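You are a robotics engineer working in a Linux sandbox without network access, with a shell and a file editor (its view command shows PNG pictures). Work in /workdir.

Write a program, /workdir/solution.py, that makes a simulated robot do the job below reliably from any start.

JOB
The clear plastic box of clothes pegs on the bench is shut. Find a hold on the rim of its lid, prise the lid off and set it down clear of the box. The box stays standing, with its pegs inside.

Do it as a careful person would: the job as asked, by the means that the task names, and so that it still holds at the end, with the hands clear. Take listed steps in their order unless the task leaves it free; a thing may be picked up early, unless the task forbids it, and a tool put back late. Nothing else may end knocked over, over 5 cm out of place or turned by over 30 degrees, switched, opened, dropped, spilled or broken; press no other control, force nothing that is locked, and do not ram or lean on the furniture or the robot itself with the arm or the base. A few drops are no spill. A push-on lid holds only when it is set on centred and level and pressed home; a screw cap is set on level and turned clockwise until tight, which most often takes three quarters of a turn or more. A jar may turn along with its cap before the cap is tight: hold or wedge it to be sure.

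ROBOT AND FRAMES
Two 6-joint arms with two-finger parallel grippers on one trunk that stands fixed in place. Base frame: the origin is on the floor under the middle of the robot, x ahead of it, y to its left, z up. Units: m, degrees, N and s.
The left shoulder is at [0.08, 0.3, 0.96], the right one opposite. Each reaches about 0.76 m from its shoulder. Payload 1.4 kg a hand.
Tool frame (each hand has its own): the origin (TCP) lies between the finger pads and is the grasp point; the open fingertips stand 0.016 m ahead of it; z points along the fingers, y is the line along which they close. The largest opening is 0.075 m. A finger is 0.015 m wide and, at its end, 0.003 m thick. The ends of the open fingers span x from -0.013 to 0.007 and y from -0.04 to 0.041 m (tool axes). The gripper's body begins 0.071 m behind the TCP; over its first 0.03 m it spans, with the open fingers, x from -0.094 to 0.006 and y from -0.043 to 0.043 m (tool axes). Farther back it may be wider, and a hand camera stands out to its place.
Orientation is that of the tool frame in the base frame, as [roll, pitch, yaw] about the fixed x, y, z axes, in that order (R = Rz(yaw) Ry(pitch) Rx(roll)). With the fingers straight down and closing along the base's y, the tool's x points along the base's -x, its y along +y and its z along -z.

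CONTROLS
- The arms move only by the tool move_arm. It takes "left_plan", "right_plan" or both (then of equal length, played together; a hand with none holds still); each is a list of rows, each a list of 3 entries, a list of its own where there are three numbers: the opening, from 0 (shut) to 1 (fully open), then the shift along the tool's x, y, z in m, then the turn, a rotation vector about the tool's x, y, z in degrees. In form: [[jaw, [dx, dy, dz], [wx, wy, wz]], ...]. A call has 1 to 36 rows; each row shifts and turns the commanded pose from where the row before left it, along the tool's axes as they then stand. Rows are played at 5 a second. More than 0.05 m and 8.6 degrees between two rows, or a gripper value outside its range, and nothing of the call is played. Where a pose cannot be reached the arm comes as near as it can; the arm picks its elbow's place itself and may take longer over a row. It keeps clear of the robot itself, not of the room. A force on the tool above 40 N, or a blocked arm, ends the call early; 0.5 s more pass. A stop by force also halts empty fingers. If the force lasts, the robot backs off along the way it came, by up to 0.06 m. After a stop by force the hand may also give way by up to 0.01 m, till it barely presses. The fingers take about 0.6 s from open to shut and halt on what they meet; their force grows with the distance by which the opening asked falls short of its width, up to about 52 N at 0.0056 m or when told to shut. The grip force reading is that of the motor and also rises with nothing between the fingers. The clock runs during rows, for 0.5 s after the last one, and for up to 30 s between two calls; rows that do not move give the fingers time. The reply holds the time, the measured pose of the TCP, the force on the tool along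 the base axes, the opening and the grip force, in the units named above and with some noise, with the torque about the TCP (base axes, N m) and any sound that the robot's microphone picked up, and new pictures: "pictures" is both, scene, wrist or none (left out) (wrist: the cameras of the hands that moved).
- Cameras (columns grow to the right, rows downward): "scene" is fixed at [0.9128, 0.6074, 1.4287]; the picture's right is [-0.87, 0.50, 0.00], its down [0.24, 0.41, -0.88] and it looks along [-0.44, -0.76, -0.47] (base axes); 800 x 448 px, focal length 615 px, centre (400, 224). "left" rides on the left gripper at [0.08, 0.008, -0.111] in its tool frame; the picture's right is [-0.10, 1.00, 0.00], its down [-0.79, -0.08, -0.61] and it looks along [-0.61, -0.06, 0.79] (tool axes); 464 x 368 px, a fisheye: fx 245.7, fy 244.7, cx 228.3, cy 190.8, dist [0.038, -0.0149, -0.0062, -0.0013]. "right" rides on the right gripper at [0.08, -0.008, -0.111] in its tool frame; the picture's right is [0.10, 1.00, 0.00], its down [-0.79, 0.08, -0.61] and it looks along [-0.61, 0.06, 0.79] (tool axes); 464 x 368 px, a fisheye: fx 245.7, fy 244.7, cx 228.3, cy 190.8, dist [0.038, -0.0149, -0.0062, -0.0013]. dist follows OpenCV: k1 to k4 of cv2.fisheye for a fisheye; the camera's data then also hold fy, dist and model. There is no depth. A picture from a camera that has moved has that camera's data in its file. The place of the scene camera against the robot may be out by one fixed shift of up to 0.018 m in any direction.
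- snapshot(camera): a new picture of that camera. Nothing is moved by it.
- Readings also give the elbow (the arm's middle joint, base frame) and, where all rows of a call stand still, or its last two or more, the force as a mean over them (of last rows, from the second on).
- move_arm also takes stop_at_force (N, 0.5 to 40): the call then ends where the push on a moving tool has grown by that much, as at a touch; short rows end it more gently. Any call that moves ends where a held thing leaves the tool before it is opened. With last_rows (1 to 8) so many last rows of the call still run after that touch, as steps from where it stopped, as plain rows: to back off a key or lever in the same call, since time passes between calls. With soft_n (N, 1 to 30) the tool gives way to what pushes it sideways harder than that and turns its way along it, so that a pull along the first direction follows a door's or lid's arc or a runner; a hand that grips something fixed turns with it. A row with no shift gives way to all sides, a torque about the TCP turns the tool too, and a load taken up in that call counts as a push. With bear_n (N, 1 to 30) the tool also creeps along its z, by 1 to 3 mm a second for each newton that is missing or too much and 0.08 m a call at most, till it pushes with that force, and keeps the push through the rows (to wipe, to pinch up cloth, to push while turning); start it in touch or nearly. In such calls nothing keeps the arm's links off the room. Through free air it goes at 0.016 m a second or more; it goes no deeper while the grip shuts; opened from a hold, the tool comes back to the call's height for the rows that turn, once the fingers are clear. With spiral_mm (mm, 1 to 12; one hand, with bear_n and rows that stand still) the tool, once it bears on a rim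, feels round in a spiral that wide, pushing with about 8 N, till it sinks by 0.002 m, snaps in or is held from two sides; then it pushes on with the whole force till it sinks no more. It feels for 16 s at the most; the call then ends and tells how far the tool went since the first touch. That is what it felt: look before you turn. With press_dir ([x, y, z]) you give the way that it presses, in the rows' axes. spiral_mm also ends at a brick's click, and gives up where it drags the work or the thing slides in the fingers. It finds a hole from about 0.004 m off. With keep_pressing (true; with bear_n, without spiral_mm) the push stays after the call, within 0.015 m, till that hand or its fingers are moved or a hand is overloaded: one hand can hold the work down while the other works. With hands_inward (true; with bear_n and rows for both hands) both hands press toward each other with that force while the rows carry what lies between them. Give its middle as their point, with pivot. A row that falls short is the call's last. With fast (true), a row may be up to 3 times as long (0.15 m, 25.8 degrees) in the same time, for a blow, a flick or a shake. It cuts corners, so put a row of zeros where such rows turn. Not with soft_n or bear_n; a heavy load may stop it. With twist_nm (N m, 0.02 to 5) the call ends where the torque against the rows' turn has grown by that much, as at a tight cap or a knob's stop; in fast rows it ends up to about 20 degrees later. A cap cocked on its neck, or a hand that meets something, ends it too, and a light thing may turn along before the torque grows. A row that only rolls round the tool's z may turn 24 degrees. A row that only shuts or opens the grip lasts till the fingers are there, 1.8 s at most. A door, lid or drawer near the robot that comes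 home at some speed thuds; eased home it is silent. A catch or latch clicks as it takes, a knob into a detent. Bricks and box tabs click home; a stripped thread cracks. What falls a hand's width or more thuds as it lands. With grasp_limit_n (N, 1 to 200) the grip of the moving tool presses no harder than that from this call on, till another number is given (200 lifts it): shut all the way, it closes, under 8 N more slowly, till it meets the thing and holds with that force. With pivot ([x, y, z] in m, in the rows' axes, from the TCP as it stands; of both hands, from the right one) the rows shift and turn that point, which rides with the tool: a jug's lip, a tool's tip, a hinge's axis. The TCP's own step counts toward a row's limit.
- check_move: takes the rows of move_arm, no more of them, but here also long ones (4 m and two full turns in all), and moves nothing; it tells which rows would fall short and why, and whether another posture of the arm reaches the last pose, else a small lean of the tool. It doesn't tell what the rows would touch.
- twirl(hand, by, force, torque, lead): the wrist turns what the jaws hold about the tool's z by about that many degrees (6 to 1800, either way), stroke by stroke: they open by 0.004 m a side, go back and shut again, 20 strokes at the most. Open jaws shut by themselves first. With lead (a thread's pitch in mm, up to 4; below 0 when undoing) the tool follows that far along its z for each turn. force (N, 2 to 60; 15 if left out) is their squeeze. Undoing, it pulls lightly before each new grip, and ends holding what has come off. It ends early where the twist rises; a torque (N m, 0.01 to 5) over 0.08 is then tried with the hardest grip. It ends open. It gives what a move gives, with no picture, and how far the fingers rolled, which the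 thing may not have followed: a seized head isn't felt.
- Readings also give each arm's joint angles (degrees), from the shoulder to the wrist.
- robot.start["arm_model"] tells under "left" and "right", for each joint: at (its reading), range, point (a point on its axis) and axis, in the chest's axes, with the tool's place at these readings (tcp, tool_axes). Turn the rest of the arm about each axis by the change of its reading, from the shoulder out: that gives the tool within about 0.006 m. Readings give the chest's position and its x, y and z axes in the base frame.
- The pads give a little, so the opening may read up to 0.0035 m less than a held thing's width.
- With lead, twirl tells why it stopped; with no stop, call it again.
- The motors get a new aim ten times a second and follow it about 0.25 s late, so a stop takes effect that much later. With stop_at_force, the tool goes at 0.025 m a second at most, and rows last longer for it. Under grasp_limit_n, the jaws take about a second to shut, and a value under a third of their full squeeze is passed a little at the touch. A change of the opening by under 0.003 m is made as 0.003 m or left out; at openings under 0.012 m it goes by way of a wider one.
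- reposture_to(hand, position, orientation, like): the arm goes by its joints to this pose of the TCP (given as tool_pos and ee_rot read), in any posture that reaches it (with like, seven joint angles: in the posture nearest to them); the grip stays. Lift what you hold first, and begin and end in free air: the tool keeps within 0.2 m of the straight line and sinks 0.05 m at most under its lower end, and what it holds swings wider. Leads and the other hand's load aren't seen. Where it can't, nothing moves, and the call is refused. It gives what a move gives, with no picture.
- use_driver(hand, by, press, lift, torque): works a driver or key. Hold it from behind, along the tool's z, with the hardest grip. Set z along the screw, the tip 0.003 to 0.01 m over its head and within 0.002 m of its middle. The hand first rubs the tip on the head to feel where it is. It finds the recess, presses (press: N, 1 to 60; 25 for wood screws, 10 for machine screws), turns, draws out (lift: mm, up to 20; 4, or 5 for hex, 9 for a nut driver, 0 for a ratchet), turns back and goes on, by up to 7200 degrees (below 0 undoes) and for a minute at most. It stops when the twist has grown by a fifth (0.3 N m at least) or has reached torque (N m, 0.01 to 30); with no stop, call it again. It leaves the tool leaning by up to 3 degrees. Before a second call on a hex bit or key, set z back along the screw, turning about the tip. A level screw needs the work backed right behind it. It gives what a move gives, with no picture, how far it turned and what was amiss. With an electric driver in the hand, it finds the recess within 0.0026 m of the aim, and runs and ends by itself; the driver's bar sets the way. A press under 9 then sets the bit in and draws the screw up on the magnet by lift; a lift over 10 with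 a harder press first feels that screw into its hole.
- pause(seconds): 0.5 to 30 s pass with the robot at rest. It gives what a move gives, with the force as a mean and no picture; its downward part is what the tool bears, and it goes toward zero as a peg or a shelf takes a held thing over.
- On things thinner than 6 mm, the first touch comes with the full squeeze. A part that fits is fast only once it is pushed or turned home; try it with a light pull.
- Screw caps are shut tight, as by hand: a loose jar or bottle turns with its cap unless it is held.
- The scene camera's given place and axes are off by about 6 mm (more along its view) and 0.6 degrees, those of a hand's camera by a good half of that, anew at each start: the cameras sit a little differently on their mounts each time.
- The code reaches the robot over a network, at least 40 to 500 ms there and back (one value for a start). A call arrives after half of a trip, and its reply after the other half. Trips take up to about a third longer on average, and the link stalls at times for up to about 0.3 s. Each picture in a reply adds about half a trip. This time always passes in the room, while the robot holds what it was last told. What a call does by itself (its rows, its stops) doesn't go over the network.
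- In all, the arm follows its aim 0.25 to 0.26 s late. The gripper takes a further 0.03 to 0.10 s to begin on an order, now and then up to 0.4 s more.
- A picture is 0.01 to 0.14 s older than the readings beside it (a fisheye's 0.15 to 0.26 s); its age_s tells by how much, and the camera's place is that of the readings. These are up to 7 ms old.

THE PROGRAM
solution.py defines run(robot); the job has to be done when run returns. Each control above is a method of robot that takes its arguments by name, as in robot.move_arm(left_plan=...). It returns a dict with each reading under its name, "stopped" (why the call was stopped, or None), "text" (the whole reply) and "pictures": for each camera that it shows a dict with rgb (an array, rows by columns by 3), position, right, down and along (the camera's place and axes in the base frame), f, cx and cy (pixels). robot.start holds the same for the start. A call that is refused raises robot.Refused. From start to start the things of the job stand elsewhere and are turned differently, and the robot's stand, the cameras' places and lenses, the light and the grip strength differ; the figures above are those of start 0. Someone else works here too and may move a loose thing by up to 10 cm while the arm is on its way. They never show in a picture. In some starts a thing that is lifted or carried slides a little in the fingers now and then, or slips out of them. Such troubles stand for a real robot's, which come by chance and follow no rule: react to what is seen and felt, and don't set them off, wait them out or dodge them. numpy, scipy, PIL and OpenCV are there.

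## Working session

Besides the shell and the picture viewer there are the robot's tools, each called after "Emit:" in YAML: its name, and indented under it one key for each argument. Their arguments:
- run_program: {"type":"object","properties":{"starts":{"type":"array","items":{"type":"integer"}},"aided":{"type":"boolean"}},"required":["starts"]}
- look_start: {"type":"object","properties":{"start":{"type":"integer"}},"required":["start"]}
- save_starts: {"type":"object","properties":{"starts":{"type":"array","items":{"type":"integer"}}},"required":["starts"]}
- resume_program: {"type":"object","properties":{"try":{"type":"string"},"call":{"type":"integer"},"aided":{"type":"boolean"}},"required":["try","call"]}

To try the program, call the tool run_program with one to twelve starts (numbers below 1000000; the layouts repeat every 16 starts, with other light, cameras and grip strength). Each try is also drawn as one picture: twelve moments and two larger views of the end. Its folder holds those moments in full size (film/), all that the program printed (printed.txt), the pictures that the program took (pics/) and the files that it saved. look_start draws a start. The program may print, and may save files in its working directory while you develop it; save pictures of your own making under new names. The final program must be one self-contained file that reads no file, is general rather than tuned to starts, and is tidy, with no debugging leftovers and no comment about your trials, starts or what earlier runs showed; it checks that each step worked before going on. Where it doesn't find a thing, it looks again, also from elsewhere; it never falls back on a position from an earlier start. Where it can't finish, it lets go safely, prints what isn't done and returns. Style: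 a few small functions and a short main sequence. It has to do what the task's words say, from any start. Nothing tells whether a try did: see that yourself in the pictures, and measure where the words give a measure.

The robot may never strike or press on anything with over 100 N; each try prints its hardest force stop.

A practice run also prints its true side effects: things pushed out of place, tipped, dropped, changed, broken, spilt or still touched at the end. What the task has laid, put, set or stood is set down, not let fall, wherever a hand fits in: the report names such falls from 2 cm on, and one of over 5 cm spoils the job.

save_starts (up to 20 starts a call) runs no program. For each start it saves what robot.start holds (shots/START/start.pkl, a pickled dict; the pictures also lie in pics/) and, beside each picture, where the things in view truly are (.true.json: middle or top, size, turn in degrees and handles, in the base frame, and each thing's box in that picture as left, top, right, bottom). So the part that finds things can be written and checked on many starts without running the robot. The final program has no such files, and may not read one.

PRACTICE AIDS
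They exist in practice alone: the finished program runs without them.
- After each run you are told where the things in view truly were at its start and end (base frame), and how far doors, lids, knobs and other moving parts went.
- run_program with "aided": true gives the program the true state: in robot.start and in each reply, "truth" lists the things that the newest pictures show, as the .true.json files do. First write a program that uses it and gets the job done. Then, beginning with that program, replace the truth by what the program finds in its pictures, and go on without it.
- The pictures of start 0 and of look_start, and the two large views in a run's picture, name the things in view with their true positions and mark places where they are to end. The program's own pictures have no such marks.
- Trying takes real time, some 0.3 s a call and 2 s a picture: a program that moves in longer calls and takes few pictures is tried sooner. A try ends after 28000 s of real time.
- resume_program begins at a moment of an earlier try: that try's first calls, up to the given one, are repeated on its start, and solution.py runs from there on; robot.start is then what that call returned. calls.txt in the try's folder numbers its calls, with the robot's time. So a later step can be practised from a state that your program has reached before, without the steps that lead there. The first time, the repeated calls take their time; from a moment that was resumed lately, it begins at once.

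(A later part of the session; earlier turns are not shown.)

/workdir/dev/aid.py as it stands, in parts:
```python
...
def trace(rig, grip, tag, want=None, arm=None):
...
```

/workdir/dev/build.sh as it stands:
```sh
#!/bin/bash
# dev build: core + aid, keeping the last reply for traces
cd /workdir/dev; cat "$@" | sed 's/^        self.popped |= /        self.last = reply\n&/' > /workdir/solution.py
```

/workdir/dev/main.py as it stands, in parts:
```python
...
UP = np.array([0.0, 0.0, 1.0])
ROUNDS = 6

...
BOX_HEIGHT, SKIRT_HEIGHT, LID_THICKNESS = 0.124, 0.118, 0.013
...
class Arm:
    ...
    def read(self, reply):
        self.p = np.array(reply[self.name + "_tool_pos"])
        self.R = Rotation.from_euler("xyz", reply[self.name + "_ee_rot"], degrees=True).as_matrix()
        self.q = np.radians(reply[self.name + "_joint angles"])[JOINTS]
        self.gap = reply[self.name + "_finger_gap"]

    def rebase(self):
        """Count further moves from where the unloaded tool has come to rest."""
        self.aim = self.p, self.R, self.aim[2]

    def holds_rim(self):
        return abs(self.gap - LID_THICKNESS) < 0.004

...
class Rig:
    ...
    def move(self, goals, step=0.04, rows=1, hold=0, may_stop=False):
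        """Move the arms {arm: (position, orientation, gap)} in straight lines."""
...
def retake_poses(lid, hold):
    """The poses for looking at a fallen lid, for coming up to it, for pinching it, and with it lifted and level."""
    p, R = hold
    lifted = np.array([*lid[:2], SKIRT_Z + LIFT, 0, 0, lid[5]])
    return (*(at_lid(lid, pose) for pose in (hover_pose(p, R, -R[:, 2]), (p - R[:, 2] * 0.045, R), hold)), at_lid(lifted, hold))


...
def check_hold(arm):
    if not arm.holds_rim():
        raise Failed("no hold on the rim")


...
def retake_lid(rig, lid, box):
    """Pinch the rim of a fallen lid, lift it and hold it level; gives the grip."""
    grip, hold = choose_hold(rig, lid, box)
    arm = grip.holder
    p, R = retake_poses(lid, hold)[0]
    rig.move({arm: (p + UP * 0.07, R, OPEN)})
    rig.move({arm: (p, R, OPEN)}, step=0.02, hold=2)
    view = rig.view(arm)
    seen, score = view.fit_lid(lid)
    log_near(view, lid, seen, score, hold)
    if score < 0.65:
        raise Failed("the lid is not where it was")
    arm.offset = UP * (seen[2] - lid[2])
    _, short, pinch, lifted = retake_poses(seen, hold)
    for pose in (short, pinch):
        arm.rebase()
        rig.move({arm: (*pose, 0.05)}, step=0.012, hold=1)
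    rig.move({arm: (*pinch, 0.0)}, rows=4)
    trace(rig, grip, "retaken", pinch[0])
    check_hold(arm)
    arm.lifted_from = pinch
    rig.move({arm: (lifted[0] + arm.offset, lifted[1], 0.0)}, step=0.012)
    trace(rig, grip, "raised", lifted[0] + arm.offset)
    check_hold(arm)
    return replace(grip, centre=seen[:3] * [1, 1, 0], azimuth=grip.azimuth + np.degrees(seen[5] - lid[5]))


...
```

Emit:
run_program:
  starts: [2,17,15,19,24,27]
  aided: true

```text
start 2: the program ran to its end; ended at 107 s after 60 calls; force stops 0; side effects: none; picture: runs/034_start2/film.png
truly, at the start (base frame, m): storage box middle [0.59, 0.149, 0.897], turned 104.0 degrees; clothes peg middle [0.537, 0.188, 0.844], turned -171.0 degrees; peg jaw middle [0.533, 0.181, 0.844], turned to -0.0 degrees (shut 0.0, open 14.0); clothes peg middle [0.536, 0.163, 0.844], turned -169.0 degrees; peg jaw middle [0.533, 0.157, 0.844], turned to -0.0 degrees (shut 0.0, open 14.0); clothes peg middle [0.545, 0.14, 0.844], turned -167.0 degrees; peg jaw middle [0.542, 0.134, 0.844], turned to -0.0 degrees (shut 0.0, open 14.0); clothes peg middle [0.554, 0.118, 0.844], turned -165.0 degrees; clothes peg middle [0.623, 0.209, 0.844], turned -169.0 degrees; peg jaw middle [0.551, 0.111, 0.844], turned to -0.0 degrees (shut 0.0, open 14.0); peg jaw middle [0.619, 0.203, 0.844], turned to -0.0 degrees (shut 0.0, open 14.0); storage box lid middle [0.59, 0.149, 0.96], turned 104.0 degrees; clothes peg middle [0.553, 0.093, 0.844], turned -163.0 degrees; clothes peg middle [0.632, 0.186, 0.844], turned -167.0 degrees; peg jaw middle [0.628, 0.18, 0.844], turned to -0.0 degrees (shut 0.0, open 14.0); peg jaw middle [0.551, 0.086, 0.844], turned to -0.0 degrees (shut 0.0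, open 14.0)
truly, at the end (base frame, m): storage box middle [0.585, 0.153, 0.897], turned 105.0 degrees; clothes peg middle [0.53, 0.192, 0.844], turned -169.0 degrees; peg jaw middle [0.527, 0.186, 0.844], turned to -0.0 degrees (shut 0.0, open 14.0); clothes peg middle [0.531, 0.169, 0.844], turned -168.0 degrees; peg jaw middle [0.527, 0.162, 0.844], turned to -0.0 degrees (shut 0.0, open 14.0); clothes peg middle [0.54, 0.145, 0.844], turned -166.0 degrees; peg jaw middle [0.537, 0.139, 0.844], turned to -0.0 degrees (shut 0.0, open 14.0); clothes peg middle [0.616, 0.216, 0.844], turned -166.0 degrees; peg jaw middle [0.613, 0.21, 0.844], turned to -0.0 degrees (shut 0.0, open 14.0); clothes peg middle [0.55, 0.121, 0.844], turned -163.0 degrees; peg jaw middle [0.547, 0.115, 0.844], turned to -0.0 degrees (shut 0.0, open 14.0); clothes peg middle [0.626, 0.192, 0.844], turned -165.0 degrees; peg jaw middle [0.623, 0.186, 0.844], turned to -0.0 degrees (shut 0.0, open 14.0); clothes peg middle [0.55, 0.097, 0.844], turned -161.0 degrees; clothes peg middle [0.626, 0.168, 0.844], turned -163.0 degrees; peg jaw middle [0.548, 0.09, 0.844], turned to -0.0 degrees (shut 0.0, open 14.0)
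truly, parts that move: peg jaw turns from 0 (shut) to 14 (open) degrees: -0 at the start, -0 to -0 on the way, -0 at the end; peg jaw turns from 0 (shut) to 14 (open) degrees: -0 at the start, -0 to -0 on the way, -0 at the end; peg jaw turns from 0 (shut) to 14 (open) degrees: -0 at the start, -0 to -0 on the way, -0 at the end; peg jaw turns from 0 (shut) to 14 (open) degrees: -0 at the start, -0 to -0 on the way, -0 at the end; peg jaw turns from 0 (shut) to 14 (open) degrees: -0 at the start, -0 to -0 on the way, -0 at the end; peg jaw turns from 0 (shut) to 14 (open) degrees: -0 at the start, -0 to -0 on the way, -0 at the end; peg jaw turns from 0 (shut) to 14 (open) degrees: -0 at the start, -0 to -0 on the way, -0 at the end; peg jaw turns from 0 (shut) to 14 (open) degrees: -0 at the start, -0 to -0 on the way, -0 at the end
Letting go: dropped.
Done: the lid lies on the bench, clear of the box.

start 17: the program ran to its end; ended at 94 s after 60 calls; force stops 0; side effects: none; picture: runs/034_start17/film.png
truly, at the start (base frame, m): storage box middle [0.616, 0.006, 0.897], turned -15.0 degrees; peg jaw middle [0.58, 0.071, 0.844], turned to -0.0 degrees (shut 0.0, open 14.0); clothes peg middle [0.585, 0.065, 0.844], turned 78.0 degrees; peg jaw middle [0.602, 0.059, 0.844], turned to -0.0 degrees (shut 0.0, open 14.0); peg jaw middle [0.555, -0.023, 0.844], turned to -0.0 degrees (shut 0.0, open 14.0); clothes peg middle [0.558, -0.029, 0.844], turned 72.0 degrees; clothes peg middle [0.606, 0.053, 0.844], turned 76.0 degrees; peg jaw middle [0.578, -0.027, 0.844], turned to -0.0 degrees (shut 0.0, open 14.0); clothes peg middle [0.583, -0.033, 0.844], turned 78.0 degrees; peg jaw middle [0.626, 0.055, 0.844], turned to -0.0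 degrees (shut 0.0, open 14.0); peg jaw middle [0.602, -0.03, 0.844], turned to -0.0 degrees (shut 0.0, open 14.0); clothes peg middle [0.63, 0.05, 0.844], turned 74.0 degrees; clothes peg middle [0.607, -0.036, 0.844], turned 76.0 degrees; peg jaw middle [0.624, -0.042, 0.844], turned to -0.0 degrees (shut 0.0, open 14.0); clothes peg middle [0.628, -0.048, 0.844], turned 74.0 degrees; peg jaw middle [0.65, 0.052, 0.844], turned to -0.0 degrees (shut 0.0, open 14.0)
truly, at the end (base frame, m): storage box middle [0.618, 0.007, 0.897], turned -9.0 degrees; storage box lid middle [0.656, -0.307, 0.842], turned -74.0 degrees; peg jaw middle [0.576, 0.069, 0.844], turned to -0.0 degrees (shut 0.0, open 14.0); clothes peg middle [0.581, 0.064, 0.844], turned 84.0 degrees; peg jaw middle [0.599, 0.059, 0.844], turned to -0.0 degrees (shut 0.0, open 14.0); clothes peg middle [0.604, 0.054, 0.844], turned 82.0 degrees; peg jaw middle [0.624, 0.058, 0.844], turned to -0.0 degrees (shut 0.0, open 14.0); peg jaw middle [0.56, -0.028, 0.844], turned to -0.0 degrees (shut 0.0, open 14.0)
truly, parts that move: peg jaw turns from 0 (shut) to 14 (open) degrees: -0 at the start, -0 to -0 on the way, -0 at the end; peg jaw turns from 0 (shut) to 14 (open) degrees: -0 at the start, -0 to -0 on the way, -0 at the end; peg jaw turns from 0 (shut) to 14 (open) degrees: -0 at the start, -0 to -0 on the way, -0 at the end; peg jaw turns from 0 (shut) to 14 (open) degrees: -0 at the start, -0 to -0 on the way, -0 at the end; peg jaw turns from 0 (shut) to 14 (open) degrees: -0 at the start, -0 to -0 on the way, -0 at the end; peg jaw turns from 0 (shut) to 14 (open) degrees: -0 at the start, -0 to -0 on the way, -0 at the end; peg jaw turns from 0 (shut) to 14 (open) degrees: -0 at the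 start, -0 to -0 on the way, -0 at the end; peg jaw turns from 0 (shut) to 14 (open) degrees: -0 at the start, -0 to -0 on the way, -0 at the end
Letting go: dropped.
Done: the lid lies on the bench, clear of the box.

start 15: the program ran to its end; ended at 227 s after 118 calls; force stops 0; side effects: none; picture: runs/034_start15/film.png
truly, at the start (base frame, m): storage box middle [0.56, 0.026, 0.897], turned 0.0 degrees; peg jaw middle [0.509, 0.079, 0.844], turned to -0.0 degrees (shut 0.0, open 14.0); clothes peg middle [0.514, 0.075, 0.844], turned 93.0 degrees; peg jaw middle [0.533, 0.073, 0.844], turned to -0.0 degrees (shut 0.0, open 14.0); clothes peg middle [0.538, 0.069, 0.844], turned 91.0 degrees; peg jaw middle [0.557, 0.076, 0.844], turned to -0.0 degrees (shut 0.0, open 14.0); clothes peg middle [0.562, 0.072, 0.844], turned 89.0 degrees; peg jaw middle [0.581, 0.079, 0.844], turned to -0.0 degrees (shut 0.0, open 14.0); clothes peg middle [0.586, 0.075, 0.844], turned 87.0 degrees; peg jaw middle [0.508, -0.018, 0.844], turned to -0.0 degrees (shut 0.0, open 14.0); clothes peg middle [0.514, -0.023, 0.844], turned 87.0 degrees; peg jaw middle [0.605, 0.073, 0.844], turned to -0.0 degrees (shut 0.0, open 14.0); clothes peg middle [0.61, 0.068, 0.844], turned 85.0 degrees; peg jaw middle [0.532, -0.016, 0.844], turned to -0.0 degrees (shut 0.0, open 14.0); clothes peg middle [0.538, -0.02, 0.844], turned 93.0 degrees; storage box lid middle [0.56, 0.026, 0.96], turned 0.0 degrees
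truly, at the end (base frame, m): storage box middle [0.554, 0.049, 0.897], turned 11.0 degrees; storage box lid middle [0.616, 0.413, 0.842], turned 83.0 degrees; peg jaw middle [0.493, 0.091, 0.844], turned to -0.0 degrees (shut 0.0, open 14.0); clothes peg middle [0.499, 0.088, 0.844], turned 104.0 degrees; peg jaw middle [0.518, 0.09, 0.844], turned to -0.0 degrees (shut 0.0, open 14.0); peg jaw middle [0.541, 0.098, 0.844], turned to -0.0 degrees (shut 0.0, open 14.0); clothes peg middle [0.524, 0.087, 0.844], turned 102.0 degrees; clothes peg middle [0.547, 0.094, 0.844], turned 100.0 degrees; peg jaw middle [0.564, 0.106, 0.844], turned to -0.0 degrees (shut 0.0, open 14.0); clothes peg middle [0.57, 0.102, 0.844], turned 98.0 degrees; peg jaw middle [0.589, 0.104, 0.844], turned to -0.0 degrees (shut 0.0, open 14.0); clothes peg middle [0.595, 0.1, 0.844], turned 96.0 degrees; peg jaw middle [0.558, 0.01, 0.844], turned to -0.0 degrees (shut 0.0, open 14.0); peg jaw middle [0.535, 0.002, 0.844], turned to -0.0 degrees (shut 0.0, open 14.0); clothes peg middle [0.541, -0.001, 0.844], turned 105.0 degrees; clothes peg middle [0.564, 0.007, 0.844], turned 103.0 degrees
truly, parts that move: peg jaw turns from 0 (shut) to 14 (open) degrees: -0 at the start, -0 to -0 on the way, -0 at the end; peg jaw turns from 0 (shut) to 14 (open) degrees: -0 at the start, -0 to -0 on the way, -0 at the end; peg jaw turns from 0 (shut) to 14 (open) degrees: -0 at the start, -0 to -0 on the way, -0 at the end; peg jaw turns from 0 (shut) to 14 (open) degrees: -0 at the start, -0 to -0 on the way, -0 at the end; peg jaw turns from 0 (shut) to 14 (open) degrees: -0 at the start, -0 to -0 on the way, -0 at the end; peg jaw turns from 0 (shut) to 14 (open) degrees: -0 at the start, -0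 to -0 on the way, -0 at the end; peg jaw turns from 0 (shut) to 14 (open) degrees: -0 at the start, -0 to -0 on the way, -0 at the end; peg jaw turns from 0 (shut) to 14 (open) degrees: -0 at the start, -0 to -0 on the way, -0 at the end
Letting go: dropped.
Letting go: no hold on the rim.
Letting go: no hold on the rim.
Letting go: a move was stopped (stopped in row 4 (right hand): the held thing left the tool; the commanded pose is now the measured one).
Letting go: no hold on the rim.
Not done: the lid is not seen lying clear of the box.

start 19: the program ran to its end; ended at 121 s after 80 calls; force stops 0; side effects: none; picture: runs/034_start19/film.png
truly, at the start (base frame, m): storage box middle [0.564, -0.076, 0.897], turned -11.0 degrees; peg jaw middle [0.505, -0.109, 0.844], turned to -0.0 degrees (shut 0.0, open 14.0); clothes peg middle [0.509, -0.115, 0.844], turned 75.0 degrees; peg jaw middle [0.528, -0.112, 0.844], turned to -0.0 degrees (shut 0.0, open 14.0); clothes peg middle [0.533, -0.117, 0.844], turned 82.0 degrees; peg jaw middle [0.553, -0.113, 0.844], turned to -0.0 degrees (shut 0.0, open 14.0); clothes peg middle [0.557, -0.119, 0.844], turned 80.0 degrees; peg jaw middle [0.575, -0.124, 0.844], turned to -0.0 degrees (shut 0.0, open 14.0); clothes peg middle [0.58, -0.129, 0.844], turned 78.0 degrees; peg jaw middle [0.6, -0.125, 0.844], turned to -0.0 degrees (shut 0.0, open 14.0); clothes peg middle [0.604, -0.131, 0.844], turned 76.0 degrees; storage box lid middle [0.564, -0.076, 0.96], turned -11.0 degrees; peg jaw middle [0.524, -0.014, 0.844], turned to -0.0 degrees (shut 0.0, open 14.0); peg jaw middle [0.547, -0.024, 0.844], turned to -0.0 degrees (shut 0.0, open 14.0); clothes peg middle [0.529, -0.019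, 0.844], turned 82.0 degrees; clothes peg middle [0.551, -0.03, 0.844], turned 80.0 degrees
truly, at the end (base frame, m): storage box middle [0.555, -0.07, 0.897], turned -8.0 degrees; peg jaw middle [0.499, -0.108, 0.844], turned to -0.0 degrees (shut 0.0, open 14.0); clothes peg middle [0.504, -0.113, 0.844], turned 79.0 degrees; peg jaw middle [0.523, -0.108, 0.844], turned to -0.0 degrees (shut 0.0, open 14.0); clothes peg middle [0.528, -0.113, 0.844], turned 86.0 degrees; peg jaw middle [0.548, -0.109, 0.844], turned to -0.0 degrees (shut 0.0, open 14.0); clothes peg middle [0.552, -0.114, 0.844], turned 84.0 degrees; peg jaw middle [0.571, -0.118, 0.844], turned to -0.0 degrees (shut 0.0, open 14.0); clothes peg middle [0.575, -0.123, 0.844], turned 82.0 degrees; peg jaw middle [0.596, -0.118, 0.844], turned to -0.0 degrees (shut 0.0, open 14.0); clothes peg middle [0.6, -0.123, 0.844], turned 80.0 degrees; peg jaw middle [0.512, -0.011, 0.844], turned to -0.0 degrees (shut 0.0, open 14.0); peg jaw middle [0.535, -0.02, 0.844], turned to -0.0 degrees (shut 0.0, open 14.0); clothes peg middle [0.517, -0.016, 0.844], turned 85.0 degrees; clothes peg middle [0.54, -0.025, 0.844], turned 83.0 degrees; peg jaw middle [0.56, -0.02, 0.844], turned to -0.0 degrees (shut 0.0, open 14.0)
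truly, parts that move: peg jaw turns from 0 (shut) to 14 (open) degrees: -0 at the start, -0 to -0 on the way, -0 at the end; peg jaw turns from 0 (shut) to 14 (open) degrees: -0 at the start, -0 to -0 on the way, -0 at the end; peg jaw turns from 0 (shut) to 14 (open) degrees: -0 at the start, -0 to -0 on the way, -0 at the end; peg jaw turns from 0 (shut) to 14 (open) degrees: -0 at the start, -0 to -0 on the way, -0 at the end; peg jaw turns from 0 (shut) to 14 (open) degrees: -0 at the start, -0 to -0 on the way, -0 at the end; peg jaw turns from 0 (shut) to 14 (open) degrees: -0 at the start, -0 to -0 on the way, -0 at the end; peg jaw turns from 0 (shut) to 14 (open) degrees: -0 at the start, -0 to -0 on the way, -0 at the end; peg jaw turns from 0 (shut) to 14 (open) degrees: -0 at the start, -0 to -0 on the way, -0 at the end
Letting go: dropped.
Letting go: no hold on the fallen lid is within reach.
Letting go: no hold on the fallen lid is within reach.
Letting go: no hold on the fallen lid is within reach.
Letting go: no hold on the fallen lid is within reach.
Letting go: no hold on the fallen lid is within reach.
Not done: the lid is not seen lying clear of the box.

start 24: the program ran to its end; ended at 102 s after 60 calls; force stops 0; side effects: none; picture: runs/034_start24/film.png
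truly, at the start (base frame, m): storage box middle [0.581, 0.037, 0.897], turned -166.0 degrees; clothes peg middle [0.521, 0.07, 0.844], turned -79.0 degrees; peg jaw middle [0.527, 0.067, 0.844], turned to -0.0 degrees (shut 0.0, open 14.0); clothes peg middle [0.544, 0.079, 0.844], turned -77.0 degrees; peg jaw middle [0.551, 0.075, 0.844], turned to -0.0 degrees (shut 0.0, open 14.0); clothes peg middle [0.569, 0.078, 0.844], turned -75.0 degrees; peg jaw middle [0.575, 0.075, 0.844], turned to -0.0 degrees (shut 0.0, open 14.0); clothes peg middle [0.592, 0.087, 0.844], turned -73.0 degrees; peg jaw middle [0.598, 0.084, 0.844], turned to -0.0 degrees (shut 0.0, open 14.0); clothes peg middle [0.614, 0.096, 0.844], turned -80.0 degrees; peg jaw middle [0.62, 0.092, 0.844], turned to -0.0 degrees (shut 0.0, open 14.0); clothes peg middle [0.542, -0.016, 0.844], turned -81.0 degrees; peg jaw middle [0.548, -0.02, 0.844], turned to -0.0 degrees (shut 0.0, open 14.0); storage box lid middle [0.581, 0.037, 0.96], turned -166.0 degrees; clothes peg middle [0.567, -0.017, 0.844], turned -79.0 degrees; peg jaw middle [0.573, -0.02, 0.844], turned to -0.0 degrees (shut 0.0, open 14.0)
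truly, at the end (base frame, m): storage box middle [0.576, 0.04, 0.897], turned -171.0 degrees; storage box lid middle [0.656, 0.408, 0.849], turned -178.0 degrees; clothes peg middle [0.518, 0.077, 0.844], turned -83.0 degrees; peg jaw middle [0.524, 0.073, 0.844], turned to -0.0 degrees (shut 0.0, open 14.0); clothes peg middle [0.542, 0.084, 0.844], turned -81.0 degrees; peg jaw middle [0.548, 0.081, 0.844], turned to -0.0 degrees (shut 0.0, open 14.0); clothes peg middle [0.566, 0.082, 0.844], turned -79.0 degrees; peg jaw middle [0.573, 0.079, 0.844], turned to -0.0 degrees (shut 0.0, open 14.0); clothes peg middle [0.59, 0.089, 0.844], turned -77.0 degrees; peg jaw middle [0.596, 0.086, 0.844], turned to -0.0 degrees (shut 0.0, open 14.0); clothes peg middle [0.613, 0.096, 0.844], turned -84.0 degrees; peg jaw middle [0.619, 0.092, 0.844], turned to -0.0 degrees (shut 0.0, open 14.0); clothes peg middle [0.533, -0.011, 0.844], turned -86.0 degrees
truly, parts that move: peg jaw turns from 0 (shut) to 14 (open) degrees: -0 at the start, -0 to -0 on the way, -0 at the end; peg jaw turns from 0 (shut) to 14 (open) degrees: -0 at the start, -0 to -0 on the way, -0 at the end; peg jaw turns from 0 (shut) to 14 (open) degrees: -0 at the start, -0 to -0 on the way, -0 at the end; peg jaw turns from 0 (shut) to 14 (open) degrees: -0 at the start, -0 to -0 on the way, -0 at the end; peg jaw turns from 0 (shut) to 14 (open) degrees: -0 at the start, -0 to -0 on the way, -0 at the end; peg jaw turns from 0 (shut) to 14 (open) degrees: -0 at the start, -0 to -0 on the way, -0 at the end; peg jaw turns from 0 (shut) to 14 (open) degrees: -0 at the start, -0 to -0 on the way, -0 at the end; peg jaw turns from 0 (shut) to 14 (open) degrees: -0 at the start, -0 to -0 on the way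, -0 at the end
Letting go: dropped.
Done: the lid lies on the bench, clear of the box.

start 27: the program ran to its end; ended at 174 s after 90 calls; force stops 0; side effects: none; picture: runs/034_start27/film.png
truly, at the start (base frame, m): storage box middle [0.663, -0.084, 0.897], turned -87.0 degrees; clothes peg middle [0.619, -0.136, 0.844], turned 0.0 degrees; peg jaw middle [0.624, -0.131, 0.844], turned to -0.0 degrees (shut 0.0, open 14.0); clothes peg middle [0.615, -0.112, 0.844], turned 2.0 degrees; peg jaw middle [0.619, -0.107, 0.844], turned to -0.0 degrees (shut 0.0, open 14.0); clothes peg middle [0.62, -0.088, 0.844], turned 4.0 degrees; peg jaw middle [0.624, -0.082, 0.844], turned to -0.0 degrees (shut 0.0, open 14.0); clothes peg middle [0.616, -0.064, 0.844], turned 6.0 degrees; peg jaw middle [0.62, -0.058, 0.844], turned to -0.0 degrees (shut 0.0, open 14.0); clothes peg middle [0.612, -0.04, 0.844], turned -1.0 degrees; peg jaw middle [0.616, -0.035, 0.844], turned to -0.0 degrees (shut 0.0, open 14.0); storage box lid middle [0.663, -0.084, 0.96], turned -87.0 degrees; clothes peg middle [0.708, -0.132, 0.844], turned -2.0 degrees; peg jaw middle [0.713, -0.127, 0.844], turned to -0.0 degrees (shut 0.0, open 14.0); clothes peg middle [0.713, -0.108, 0.844], turned 0.0 degrees; peg jaw middle [0.717, -0.103, 0.844], turned to -0.0 degrees (shut 0.0, open 14.0)
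truly, at the end (base frame, m): storage box middle [0.647, -0.088, 0.897], turned -94.0 degrees; storage box lid middle [0.668, -0.358, 0.842], turned -97.0 degrees; clothes peg middle [0.597, -0.137, 0.844], turned -6.0 degrees; peg jaw middle [0.603, -0.132, 0.844], turned to -0.0 degrees (shut 0.0, open 14.0); clothes peg middle [0.596, -0.112, 0.844], turned -4.0 degrees; peg jaw middle [0.601, -0.107, 0.844], turned to -0.0 degrees (shut 0.0, open 14.0); clothes peg middle [0.604, -0.088, 0.844], turned -2.0 degrees; peg jaw middle [0.608, -0.083, 0.844], turned to -0.0 degrees (shut 0.0, open 14.0); clothes peg middle [0.602, -0.064, 0.844], turned 1.0 degrees; peg jaw middle [0.607, -0.058, 0.844], turned to -0.0 degrees (shut 0.0, open 14.0); clothes peg middle [0.687, -0.143, 0.844], turned -8.0 degrees
truly, parts that move: peg jaw turns from 0 (shut) to 14 (open) degrees: -0 at the start, -0 to -0 on the way, -0 at the end; peg jaw turns from 0 (shut) to 14 (open) degrees: -0 at the start, -0 to -0 on the way, -0 at the end; peg jaw turns from 0 (shut) to 14 (open) degrees: -0 at the start, -0 to -0 on the way, -0 at the end; peg jaw turns from 0 (shut) to 14 (open) degrees: -0 at the start, -0 to -0 on the way, -0 at the end; peg jaw turns from 0 (shut) to 14 (open) degrees: -0 at the start, -0 to -0 on the way, -0 at the end; peg jaw turns from 0 (shut) to 14 (open) degrees: -0 at the start, -0 to -0 on the way, -0 at the end; peg jaw turns from 0 (shut) to 14 (open) degrees: -0 at the start, -0 to -0 on the way, -0 at the end; peg jaw turns from 0 (shut) to 14 (open) degrees: -0 at the start, -0 to -0 on the way, -0 at the end
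Letting go: dropped.
Letting go: no hold on the rim.
Letting go: no hold on the rim.
Letting go: no hold on the rim.
Done: the lid lies on the bench, clear of the box.
```

```bash
cd /workdir; for d in runs/034_*; do echo == $d; grep -E "^(lid|near|retaken|raised|FAILED|dropped|low|look)" $d/say.txt | cut -c1-200; done
```

```text
== runs/034_start15
look box [560, 26, 897] 0 t0 lid [560, 26, 960] 0 t0 scene s0.71 e[11.  8.] 0.1 tilt[0.3 0. ] dz2 | left s0.78 e[11. -1.] -0.7 tilt[1.1 1.4] dz-7 | right s0.68 e[3. 3.] -0.0 tilt[0.6 1. ] dz2
dropped at 0.1
FAILED dropped
look box [553, 27, 897] 2 t0 lid [569, 10, 965] 3 t3 scene s0.69 e[ 8. -4.] -1.1 tilt[ 0.1 -0. ] dz3 | left s0.74 e[-4. 13.] 1.8 tilt[-0.3 -0.3] dz19 | right s0.66 e[  2. -10.] -0.7 tilt[ 0.2 -0.1] dz
lid [580.  10. 964.] yaw 3 t2 s0.59 clear 0.002
near right s0.80 [563. -12. 968.] yaw 5 t4 shift [-17. -22.   3.] [1. 2. 2.] head 65 dip -1
retaken gap 0.0 off [-3.  1.  0.] box [553, 27, 897] 2 t0 lid [569, 10, 965] 3 t3 
FAILED no hold on the rim
look box [553, 27, 897] 2 t0 lid [569, 10, 965] 3 t3 scene s0.67 e[ 8. -5.] -0.9 tilt[ 0.1 -0. ] dz3 | left s0.75 e[-2. 14.] 2.2 tilt[-0.3 -0.3] dz18 | right s0.65 e[  5. -10.] 0.6 tilt[ 0.2 -0.1] dz8
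lid [582.   9. 963.] yaw 3 t2 s0.60 clear 0.000
near right s0.84 [564. -20. 969.] yaw 4 t4 shift [-18. -29.   7.] [1. 2. 1.] head 64 dip -1
retaken gap 0.0 off [-5.  1. -3.] box [553, 27, 897] 2 t0 lid [569, 10, 965] 3 t3 
FAILED no hold on the rim
look box [553, 27, 897] 2 t0 lid [569, 10, 965] 3 t3 scene s0.67 e[ 7. -5.] -1.1 tilt[ 0.1 -0. ] dz3 | left s0.75 e[-2. 15.] 2.2 tilt[-0.3 -0.3] dz18 | right s0.67 e[  3. -11.] 0.3 tilt[ 0.2 -0.2] dz1
lid [581.   9. 963.] yaw 4 t3 s0.60 clear 0.000
near right s0.88 [565. -12. 970.] yaw 4 t5 shift [-16. -21.   6.] [-1.  3.  0.] head 64 dip 0
retaken gap 12.2 off [-5.  1. -2.] box [553, 27, 897] 2 t0 lid [569, 10, 969] 3 t4 
FAILED a move was stopped (stopped in row 4 (right hand): the held thing left the tool; the commanded pose is now the measured one)
look box [553, 27, 897] 2 t0 lid [573, 38, 965] -5 t3 scene s0.63 e[ 8. -4.] -1.8 tilt[ 0.1 -0. ] dz3 | left s0.68 e[-0. 13.] -0.8 tilt[-0.1 -0.4] dz17 | right s0.64 e[  2. -13.] -1.4 tilt[ 0.2 -0.2] 
lid [584.  41. 964.] yaw 175 t2 s0.58 clear 0.000
near right s0.70 [583.  45. 957.] yaw 178 t4 shift [-2.  4. -7.] [2. 3. 3.] head 63 dip 2
retaken gap 0.0 off [ 0. -1.  3.] box [554, 49, 897] 11 t0 lid [572, 65, 965] 4 t3 
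FAILED no hold on the rim
look box [554, 49, 897] 11 t0 lid [572, 65, 965] 4 t3 scene s0.69 e[ 7. -3.] -1.1 tilt[ 0.1 -0.1] dz3 | left s0.65 e[-3. 16.] 1.3 tilt[-0.2 -0.4] dz20 | right s0.65 e[ 3. -7.] 1.0 tilt[ 0.2 -0.1] dz8
lid [584.  67. 963.] yaw 6 t3 s0.54 clear 0.000
near left s0.91 [573.  81. 957.] yaw 12 t3 shift [-11.  13.  -5.] [2. 0. 6.] head -48 dip 2
retaken gap 12.9 off [-1. -1.  1.] box [554, 49, 897] 11 t0 lid [572, 65, 966] 4 t2 
raised gap 12.6 off [ -3.  -1. -14.] box [554, 49, 897] 11 t0 lid [570, 64, 1020] 4 t1 
low gap 12.6 off [ 2. -2. 12.] box [554, 49, 897] 11 t0 lid [619, 416, 864] 83 t9 
== runs/034_start17
look box [616, 6, 897] -15 t0 lid [616, 6, 960] -15 t0 scene s0.82 e[-5. 12.] 0.5 tilt[-0.2  0.4] dz8 | left s0.76 e[11. 14.] 0.9 tilt[-2.4 -3.9] dz1 | right s0.77 e[ 1. -8.] -1.2 tilt[ 0.2 -0.4] dz-3
dropped at 0.38
FAILED dropped
look box [618, 7, 897] -9 t0 lid [717, -148, 904] -55 t44 scene s0.69 e[-8. 17.] 0.1 tilt[-0.2 -0. ] dz6 | left s0.71 e[-7.  8.] 1.9 tilt[0. 0.] dz1 | right s0.66 e[-5. 16.] 3.2 tilt[-0.1 -0. ] dz1
lid [ 704. -129.  913.] yaw 137 t46 s0.63 clear 0.001
near right s0.85 [ 726. -138.  904.] yaw 122 t43 shift [ 22. -10.  -9.] [ -1.  -3. -11.] head 10 dip 21
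retaken gap 11.8 off [3. 4. 6.] box [618, 7, 897] -9 t0 lid [717, -148, 904] -56 t44 
raised gap 11.8 off [4. 2. 1.] box [618, 7, 897] -9 t0 lid [719, -160, 1030] -57 t1 
low gap 11.8 off [ 7.  3. 21.] box [618, 7, 897] -9 t0 lid [664, -308, 868] -75 t11 
look box [618, 7, 897] -9 t0 lid [656, -307, 842] -74 t0 scene s0.68 e[-8. 17.] 0.0 tilt[-0.2 -0. ] dz6 | left s0.70 e[-4.  8.] 1.1 tilt[-0. -0.] dz-1 | right s0.71 e[-4. 14.] 1.8 tilt[-0.1 -0. ] dz1
lid [ 655. -294.  839.] yaw 108 t1 s0.74 clear 0.075
== runs/034_start19
look box [564, -76, 897] -11 t0 lid [564, -76, 960] -11 t0 scene s0.34 e[-16. 276.] 71.2 tilt[-0.2 -0.4] dz7 | left s0.72 e[ 2. -7.] -0.4 tilt[ 0.5 -2.1] dz-4 | right s0.78 e[-4. -5.] -0.6 tilt[ 0.7 -
dropped at 0.3
FAILED dropped
look box [555, -70, 897] -8 t0 scene s0.44 e[302. 119.] -11.5 tilt[1.3 0.6] dz-22 | left s0.73 e[-6. -4.] -1.6 tilt[-0.1 -0. ] dz3 | right s0.56 e[-13. -14.] -2.7 tilt[ 0.2 -0.2] dz12
lid [ 704. -190.  841.] yaw 157 t2 s0.58 clear 0.001
FAILED no hold on the fallen lid is within reach
look box [555, -70, 897] -8 t0 scene s0.44 e[303. 117.] -12.1 tilt[1.5 0.8] dz-20 | left s0.72 e[-7. -3.] -1.6 tilt[-0.1 -0. ] dz3 | right s0.56 e[-31. 169.] 8.6 tilt[ 0.4 -0.1] dz12
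look box [555, -70, 897] -8 t0 scene s0.43 e[25. 56.] 72.5 tilt[-0.2  0. ] dz25 | left s0.79 e[ 4. -6.] -0.9 tilt[ 0.4 -1.2] dz8 | right s0.60 e[1. 5.] -0.6 tilt[ 0.7 -2.5] dz10
lid [ 728. -201.  834.] yaw 159 t2 s0.61 clear 0.007
FAILED no hold on the fallen lid is within reach
look box [555, -70, 897] -8 t0 scene s0.35 e[  48. -172.] 17.1 tilt[-0.1 -0.7] dz-9 | left s0.73 e[-5. -1.] -2.0 tilt[-0.1 -0. ] dz3 | right s0.56 e[-6. -5.] -0.3 tilt[-0.  -0.1] dz0
lid [ 708. -189.  839.] yaw 159 t1 s0.59 clear 0.003
FAILED no hold on the fallen lid is within reach
look box [555, -70, 897] -8 t0 scene s0.43 e[ 104. -144.] 86.9 tilt[1.6 0.7] dz-48 | left s0.73 e[-5. -1.] -1.1 tilt[-0.1 -0. ] dz2 | right s0.55 e[-34. 167.] 9.5 tilt[ 0.5 -0.1] dz12
look box [555, -70, 897] -8 t0 scene s0.38 e[18. 44.] 80.6 tilt[-0.1 -0.3] dz19 | left s0.80 e[ 4. -6.] -1.0 tilt[0. 0.] dz-0 | right s0.60 e[2. 9.] 0.7 tilt[ 0.5 -2.7] dz7
lid [ 732. -206.  831.] yaw 157 t2 s0.67 clear 0.007
FAILED no hold on the fallen lid is within reach
look box [555, -70, 897] -8 t0 scene s0.39 e[47. 26.] -5.2 tilt[-0.4  0.3] dz25 | left s0.72 e[-7. -3.] -1.2 tilt[-0. -0.] dz2 | right s0.55 e[-32. 165.] 6.4 tilt[ 0.5 -0.1] dz13
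look box [555, -70, 897] -8 t0 scene s0.35 e[27. 40.] 75.0 tilt[-0.5  0.1] dz17 | left s0.79 e[ 5. -6.] -0.9 tilt[0. 0.] dz0 | right s0.59 e[4. 8.] -0.1 tilt[ 0.4 -2.2] dz11
lid [ 732. -205.  831.] yaw 158 t2 s0.61 clear 0.006
FAILED no hold on the fallen lid is within reach
== runs/034_start2
look box [590, 149, 897] 104 t0 lid [590, 149, 960] 104 t0 scene s0.58 e[-17.  -5.] 0.1 tilt[ 0.4 -0.6] dz7 | left s0.75 e[19. 26.] 3.1 tilt[-5.7  2.2] dz-6 | right s0.68 e[ 4. 12.] -0.0 tilt[3.  1.9]
dropped at 0.1
FAILED dropped
look box [585, 152, 897] 105 t0 lid [612, 132, 964] 97 t3 scene s0.47 e[165. -16.] -88.7 tilt[0.  0.1] dz-3 | left s0.63 e[ 8. 35.] 3.1 tilt[-0.3 -0.4] dz18 | right s0.66 e[13. 17.] 5.6 tilt[ 0.2 -0.1
lid [630. 160. 963.] yaw 101 t4 s0.55 clear 0.001
near right s0.97 [612. 126. 962.] yaw 99 t5 shift [-18. -34.  -2.] [ 0.  2. -1.] head 69 dip -2
retaken gap 12.5 off [-2. -1. -0.] box [585, 152, 897] 105 t0 lid [611, 132, 966] 98 t4 
raised gap 12.5 off [  0.  -0. -31.] box [585, 153, 897] 105 t0 lid [613, 134, 1007] 98 t3 
low gap 12.5 off [-3.  3. -2.] box [585, 153, 897] 105 t0 lid [660, -139, 868] 15 t12 
look box [585, 153, 897] 105 t0 scene s0.58 e[  30. -271.] 87.9 tilt[ 1.5 -0.5] dz-44 | left s0.60 e[19. 26.] 3.4 tilt[-0.  -0.1] dz2 | right s0.65 e[19. 24.] 5.1 tilt[ 0. -0.] dz2
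lid [ 697. -106.  834.] yaw 18 t2 s0.76 clear 0.084
== runs/034_start24
look box [581, 37, 897] -166 t0 lid [581, 37, 960] -166 t0 scene s0.69 e[-11.  16.] 0.8 tilt[-0.1 -0.1] dz6 | left s0.76 e[-7. -5.] -2.0 tilt[ 2.5 -1.1] dz-2 | right s0.77 e[22. 11.] -1.2 tilt[0.4 3.7
dropped at 0.46
FAILED dropped
look box [576, 40, 897] -171 t0 lid [562, 184, 933] -144 t41 scene s0.62 e[18.  9.] -1.7 tilt[ 0.1 -0.1] dz4 | left s0.67 e[17. 13.] -1.5 tilt[-0.  -0.1] dz3 | right s0.61 e[17. 10.] 1.3 tilt[ 0.  -0.
lid [586. 197. 933.] yaw 36 t41 s0.67 clear 0.001
near left s1.03 [566. 188. 940.] yaw 35 t41 shift [-19.  -9.   7.] [ 0. -3. -2.] head 15 dip 5
retaken gap 11.7 off [-1. -2.  7.] box [576, 40, 897] -171 t0 lid [562, 187, 935] -145 t43 
raised gap 11.7 off [ 2. -2. -9.] box [576, 40, 897] -171 t0 lid [564, 190, 1022] -136 t4 
low gap 11.7 off [ 4. -2. 25.] box [576, 40, 897] -171 t0 lid [670, 403, 881] -178 t14 
look box [576, 40, 897] -171 t0 lid [656, 408, 849] -178 t4 scene s0.73 e[18.  9.] -1.4 tilt[ 0.1 -0.1] dz4 | left s0.73 e[17. 12.] -0.9 tilt[-0.  -0.1] dz3 | right s0.63 e[18. 11.] 1.8 tilt[-0.  -0.1
lid [686. 423. 847.] yaw 180 t6 s0.73 clear 0.123
== runs/034_start27
look box [663, -84, 897] -87 t0 lid [663, -84, 960] -87 t0 scene s0.81 e[21. -3.] -0.2 tilt[-0.4  0.2] dz3 | left s0.74 e[-6. -5.] -2.2 tilt[0.2 3.7] dz-12 | right s0.73 e[12. 10.] -1.2 tilt[ 0.4 -2.2
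dropped at 0.46
FAILED dropped
look box [647, -88, 897] -94 t0 scene s0.63 e[21.  4.] 1.6 tilt[-0.1 -0. ] dz4 | left s0.75 e[17. -2.] -0.3 tilt[-0.  -0.1] dz2 | right s0.65 e[15. -4.] 3.7 tilt[-0. -0.] dz3
lid [693.  17. 931.] yaw 145 t37 s0.44 clear 0.000
near right s0.95 [711.  33. 938.] yaw 152 t42 shift [18. 15.  7.] [-6.  2.  6.] head 46 dip 34
retaken gap 0.0 off [-36. -30.  35.] box [647, -88, 897] -94 t0 lid [675, 25, 934] -36 t42 
FAILED no hold on the rim
look box [647, -88, 897] -94 t0 scene s0.63 e[21.  4.] 1.2 tilt[-0.1 -0. ] dz4 | left s0.73 e[19. -4.] 0.2 tilt[ 0.  -0.1] dz1 | right s0.66 e[20. -4.] 1.9 tilt[-0.1  0. ] dz1
lid [694.  16. 931.] yaw 144 t36 s0.42 clear 0.001
near right s0.79 [640.  15. 952.] yaw 149 t45 shift [-55.  -2.  21.] [-9.  5.  3.] head 41 dip 37
retaken gap 0.0 off [-4. -1. 11.] box [647, -88, 897] -94 t0 lid [675, 25, 934] -36 t42 
FAILED no hold on the rim
look box [647, -88, 897] -94 t0 scene s0.63 e[21.  4.] 1.2 tilt[-0.1 -0. ] dz4 | left s0.74 e[18. -1.] 0.4 tilt[-0.  -0.1] dz2 | right s0.66 e[20. -4.] 1.2 tilt[-0. -0.] dz0
lid [696.  17. 929.] yaw 144 t35 s0.46 clear 0.000
near right s0.81 [723.  33. 936.] yaw 148 t43 shift [28. 16.  7.] [-7.  2.  2.] head 42 dip 33
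retaken gap 12.3 off [-26. -24.  36.] box [647, -88, 897] -94 t0 lid [675, 28, 937] -36 t44 
raised gap 9.2 off [-26. -20.  31.] box [647, -88, 897] -94 t0 lid [692, 46, 1062] -46 t3 
low gap 9.0 off [-27. -21.  25.] box [647, -88, 897] -94 t0 lid [681, -359, 871] -96 t15 
FAILED no hold on the rim
look box [647, -88, 897] -94 t0 lid [668, -358, 842] -97 t0 scene s0.72 e[20.  2.] 1.4 tilt[-0.1 -0.1] dz4 | left s0.75 e[21. -2.] 0.1 tilt[-0. -0.] dz1 | right s0.65 e[20. -2.] 2.5 tilt[-0.1  0. ] dz
lid [ 693. -362.  836.] yaw 82 t2 s0.66 clear 0.078
```

```bash
cd /workdir && python3 - <<'EOF'
s=open('dev/main.py').read()
def rep(a,b,n=1):
    global s
    assert s.count(a)==n,(a,s.count(a)); s=s.replace(a,b)
rep("ROUNDS = 6","ROUNDS = 8")
rep("return abs(self.gap - LID_THICKNESS) < 0.004","return -0.006 < self.gap - LID_THICKNESS < 0.004")
rep('''    _, short, pinch, lifted = retake_poses(seen, hold)
    for pose in (short, pinch):
        arm.rebase()
        rig.move({arm: (*pose, 0.05)}, step=0.012, hold=1)
    rig.move({arm: (*pinch, 0.0)}, rows=4)
    trace(rig, grip, "retaken", pinch[0])
    check_hold(arm)
    arm.lifted_from = pinch
''','''    _, short, (p, R), lifted = retake_poses(seen, hold)
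    arm.rebase()
    rig.move({arm: (*short, 0.05)}, step=0.012, hold=1)
    arm.rebase()
    for deeper in (0.008, 0.028):
        rig.move({arm: (*arm.aim[:2], 0.05)})
        rig.move({arm: (p + R[:, 2] * deeper, R, 0.05)}, step=0.012, hold=1)
        rig.move({arm: (*arm.aim[:2], 0.0)}, rows=4)
        trace(rig, grip, "retaken", arm.aim[0])
        if arm.holds_rim():
            break
    check_hold(arm)
    arm.lifted_from = arm.aim[:2]
''')
open('dev/main.py','w').write(s)
EOF
dev/build.sh main.py aid.py; cat dev/sum.sh
```

```text
#!/bin/bash
# one line per try of a run number
cd /workdir; for d in $(ls -d runs/$1_*); do f=$d/say.txt; echo "${d#runs/} looks:$(grep -c '^look' $f) $(grep '^sight' $f | awk '{printf "%s ",$3}')pry:$(grep -c '^N13' $f) $(grep -m1 POP $f | cut -d' ' -f1) $(grep -m1 '^slid' $f | cut -d' ' -f2-6) like:$(grep '^likeness' $f | cut -d' ' -f2 | xargs) $(grep '^low' $f | cut -d' ' -f2-3) $(grep '^lid' $f | tail -1) $(grep FAILED $f | xargs)" | sed 's/  */ /g'; done
```

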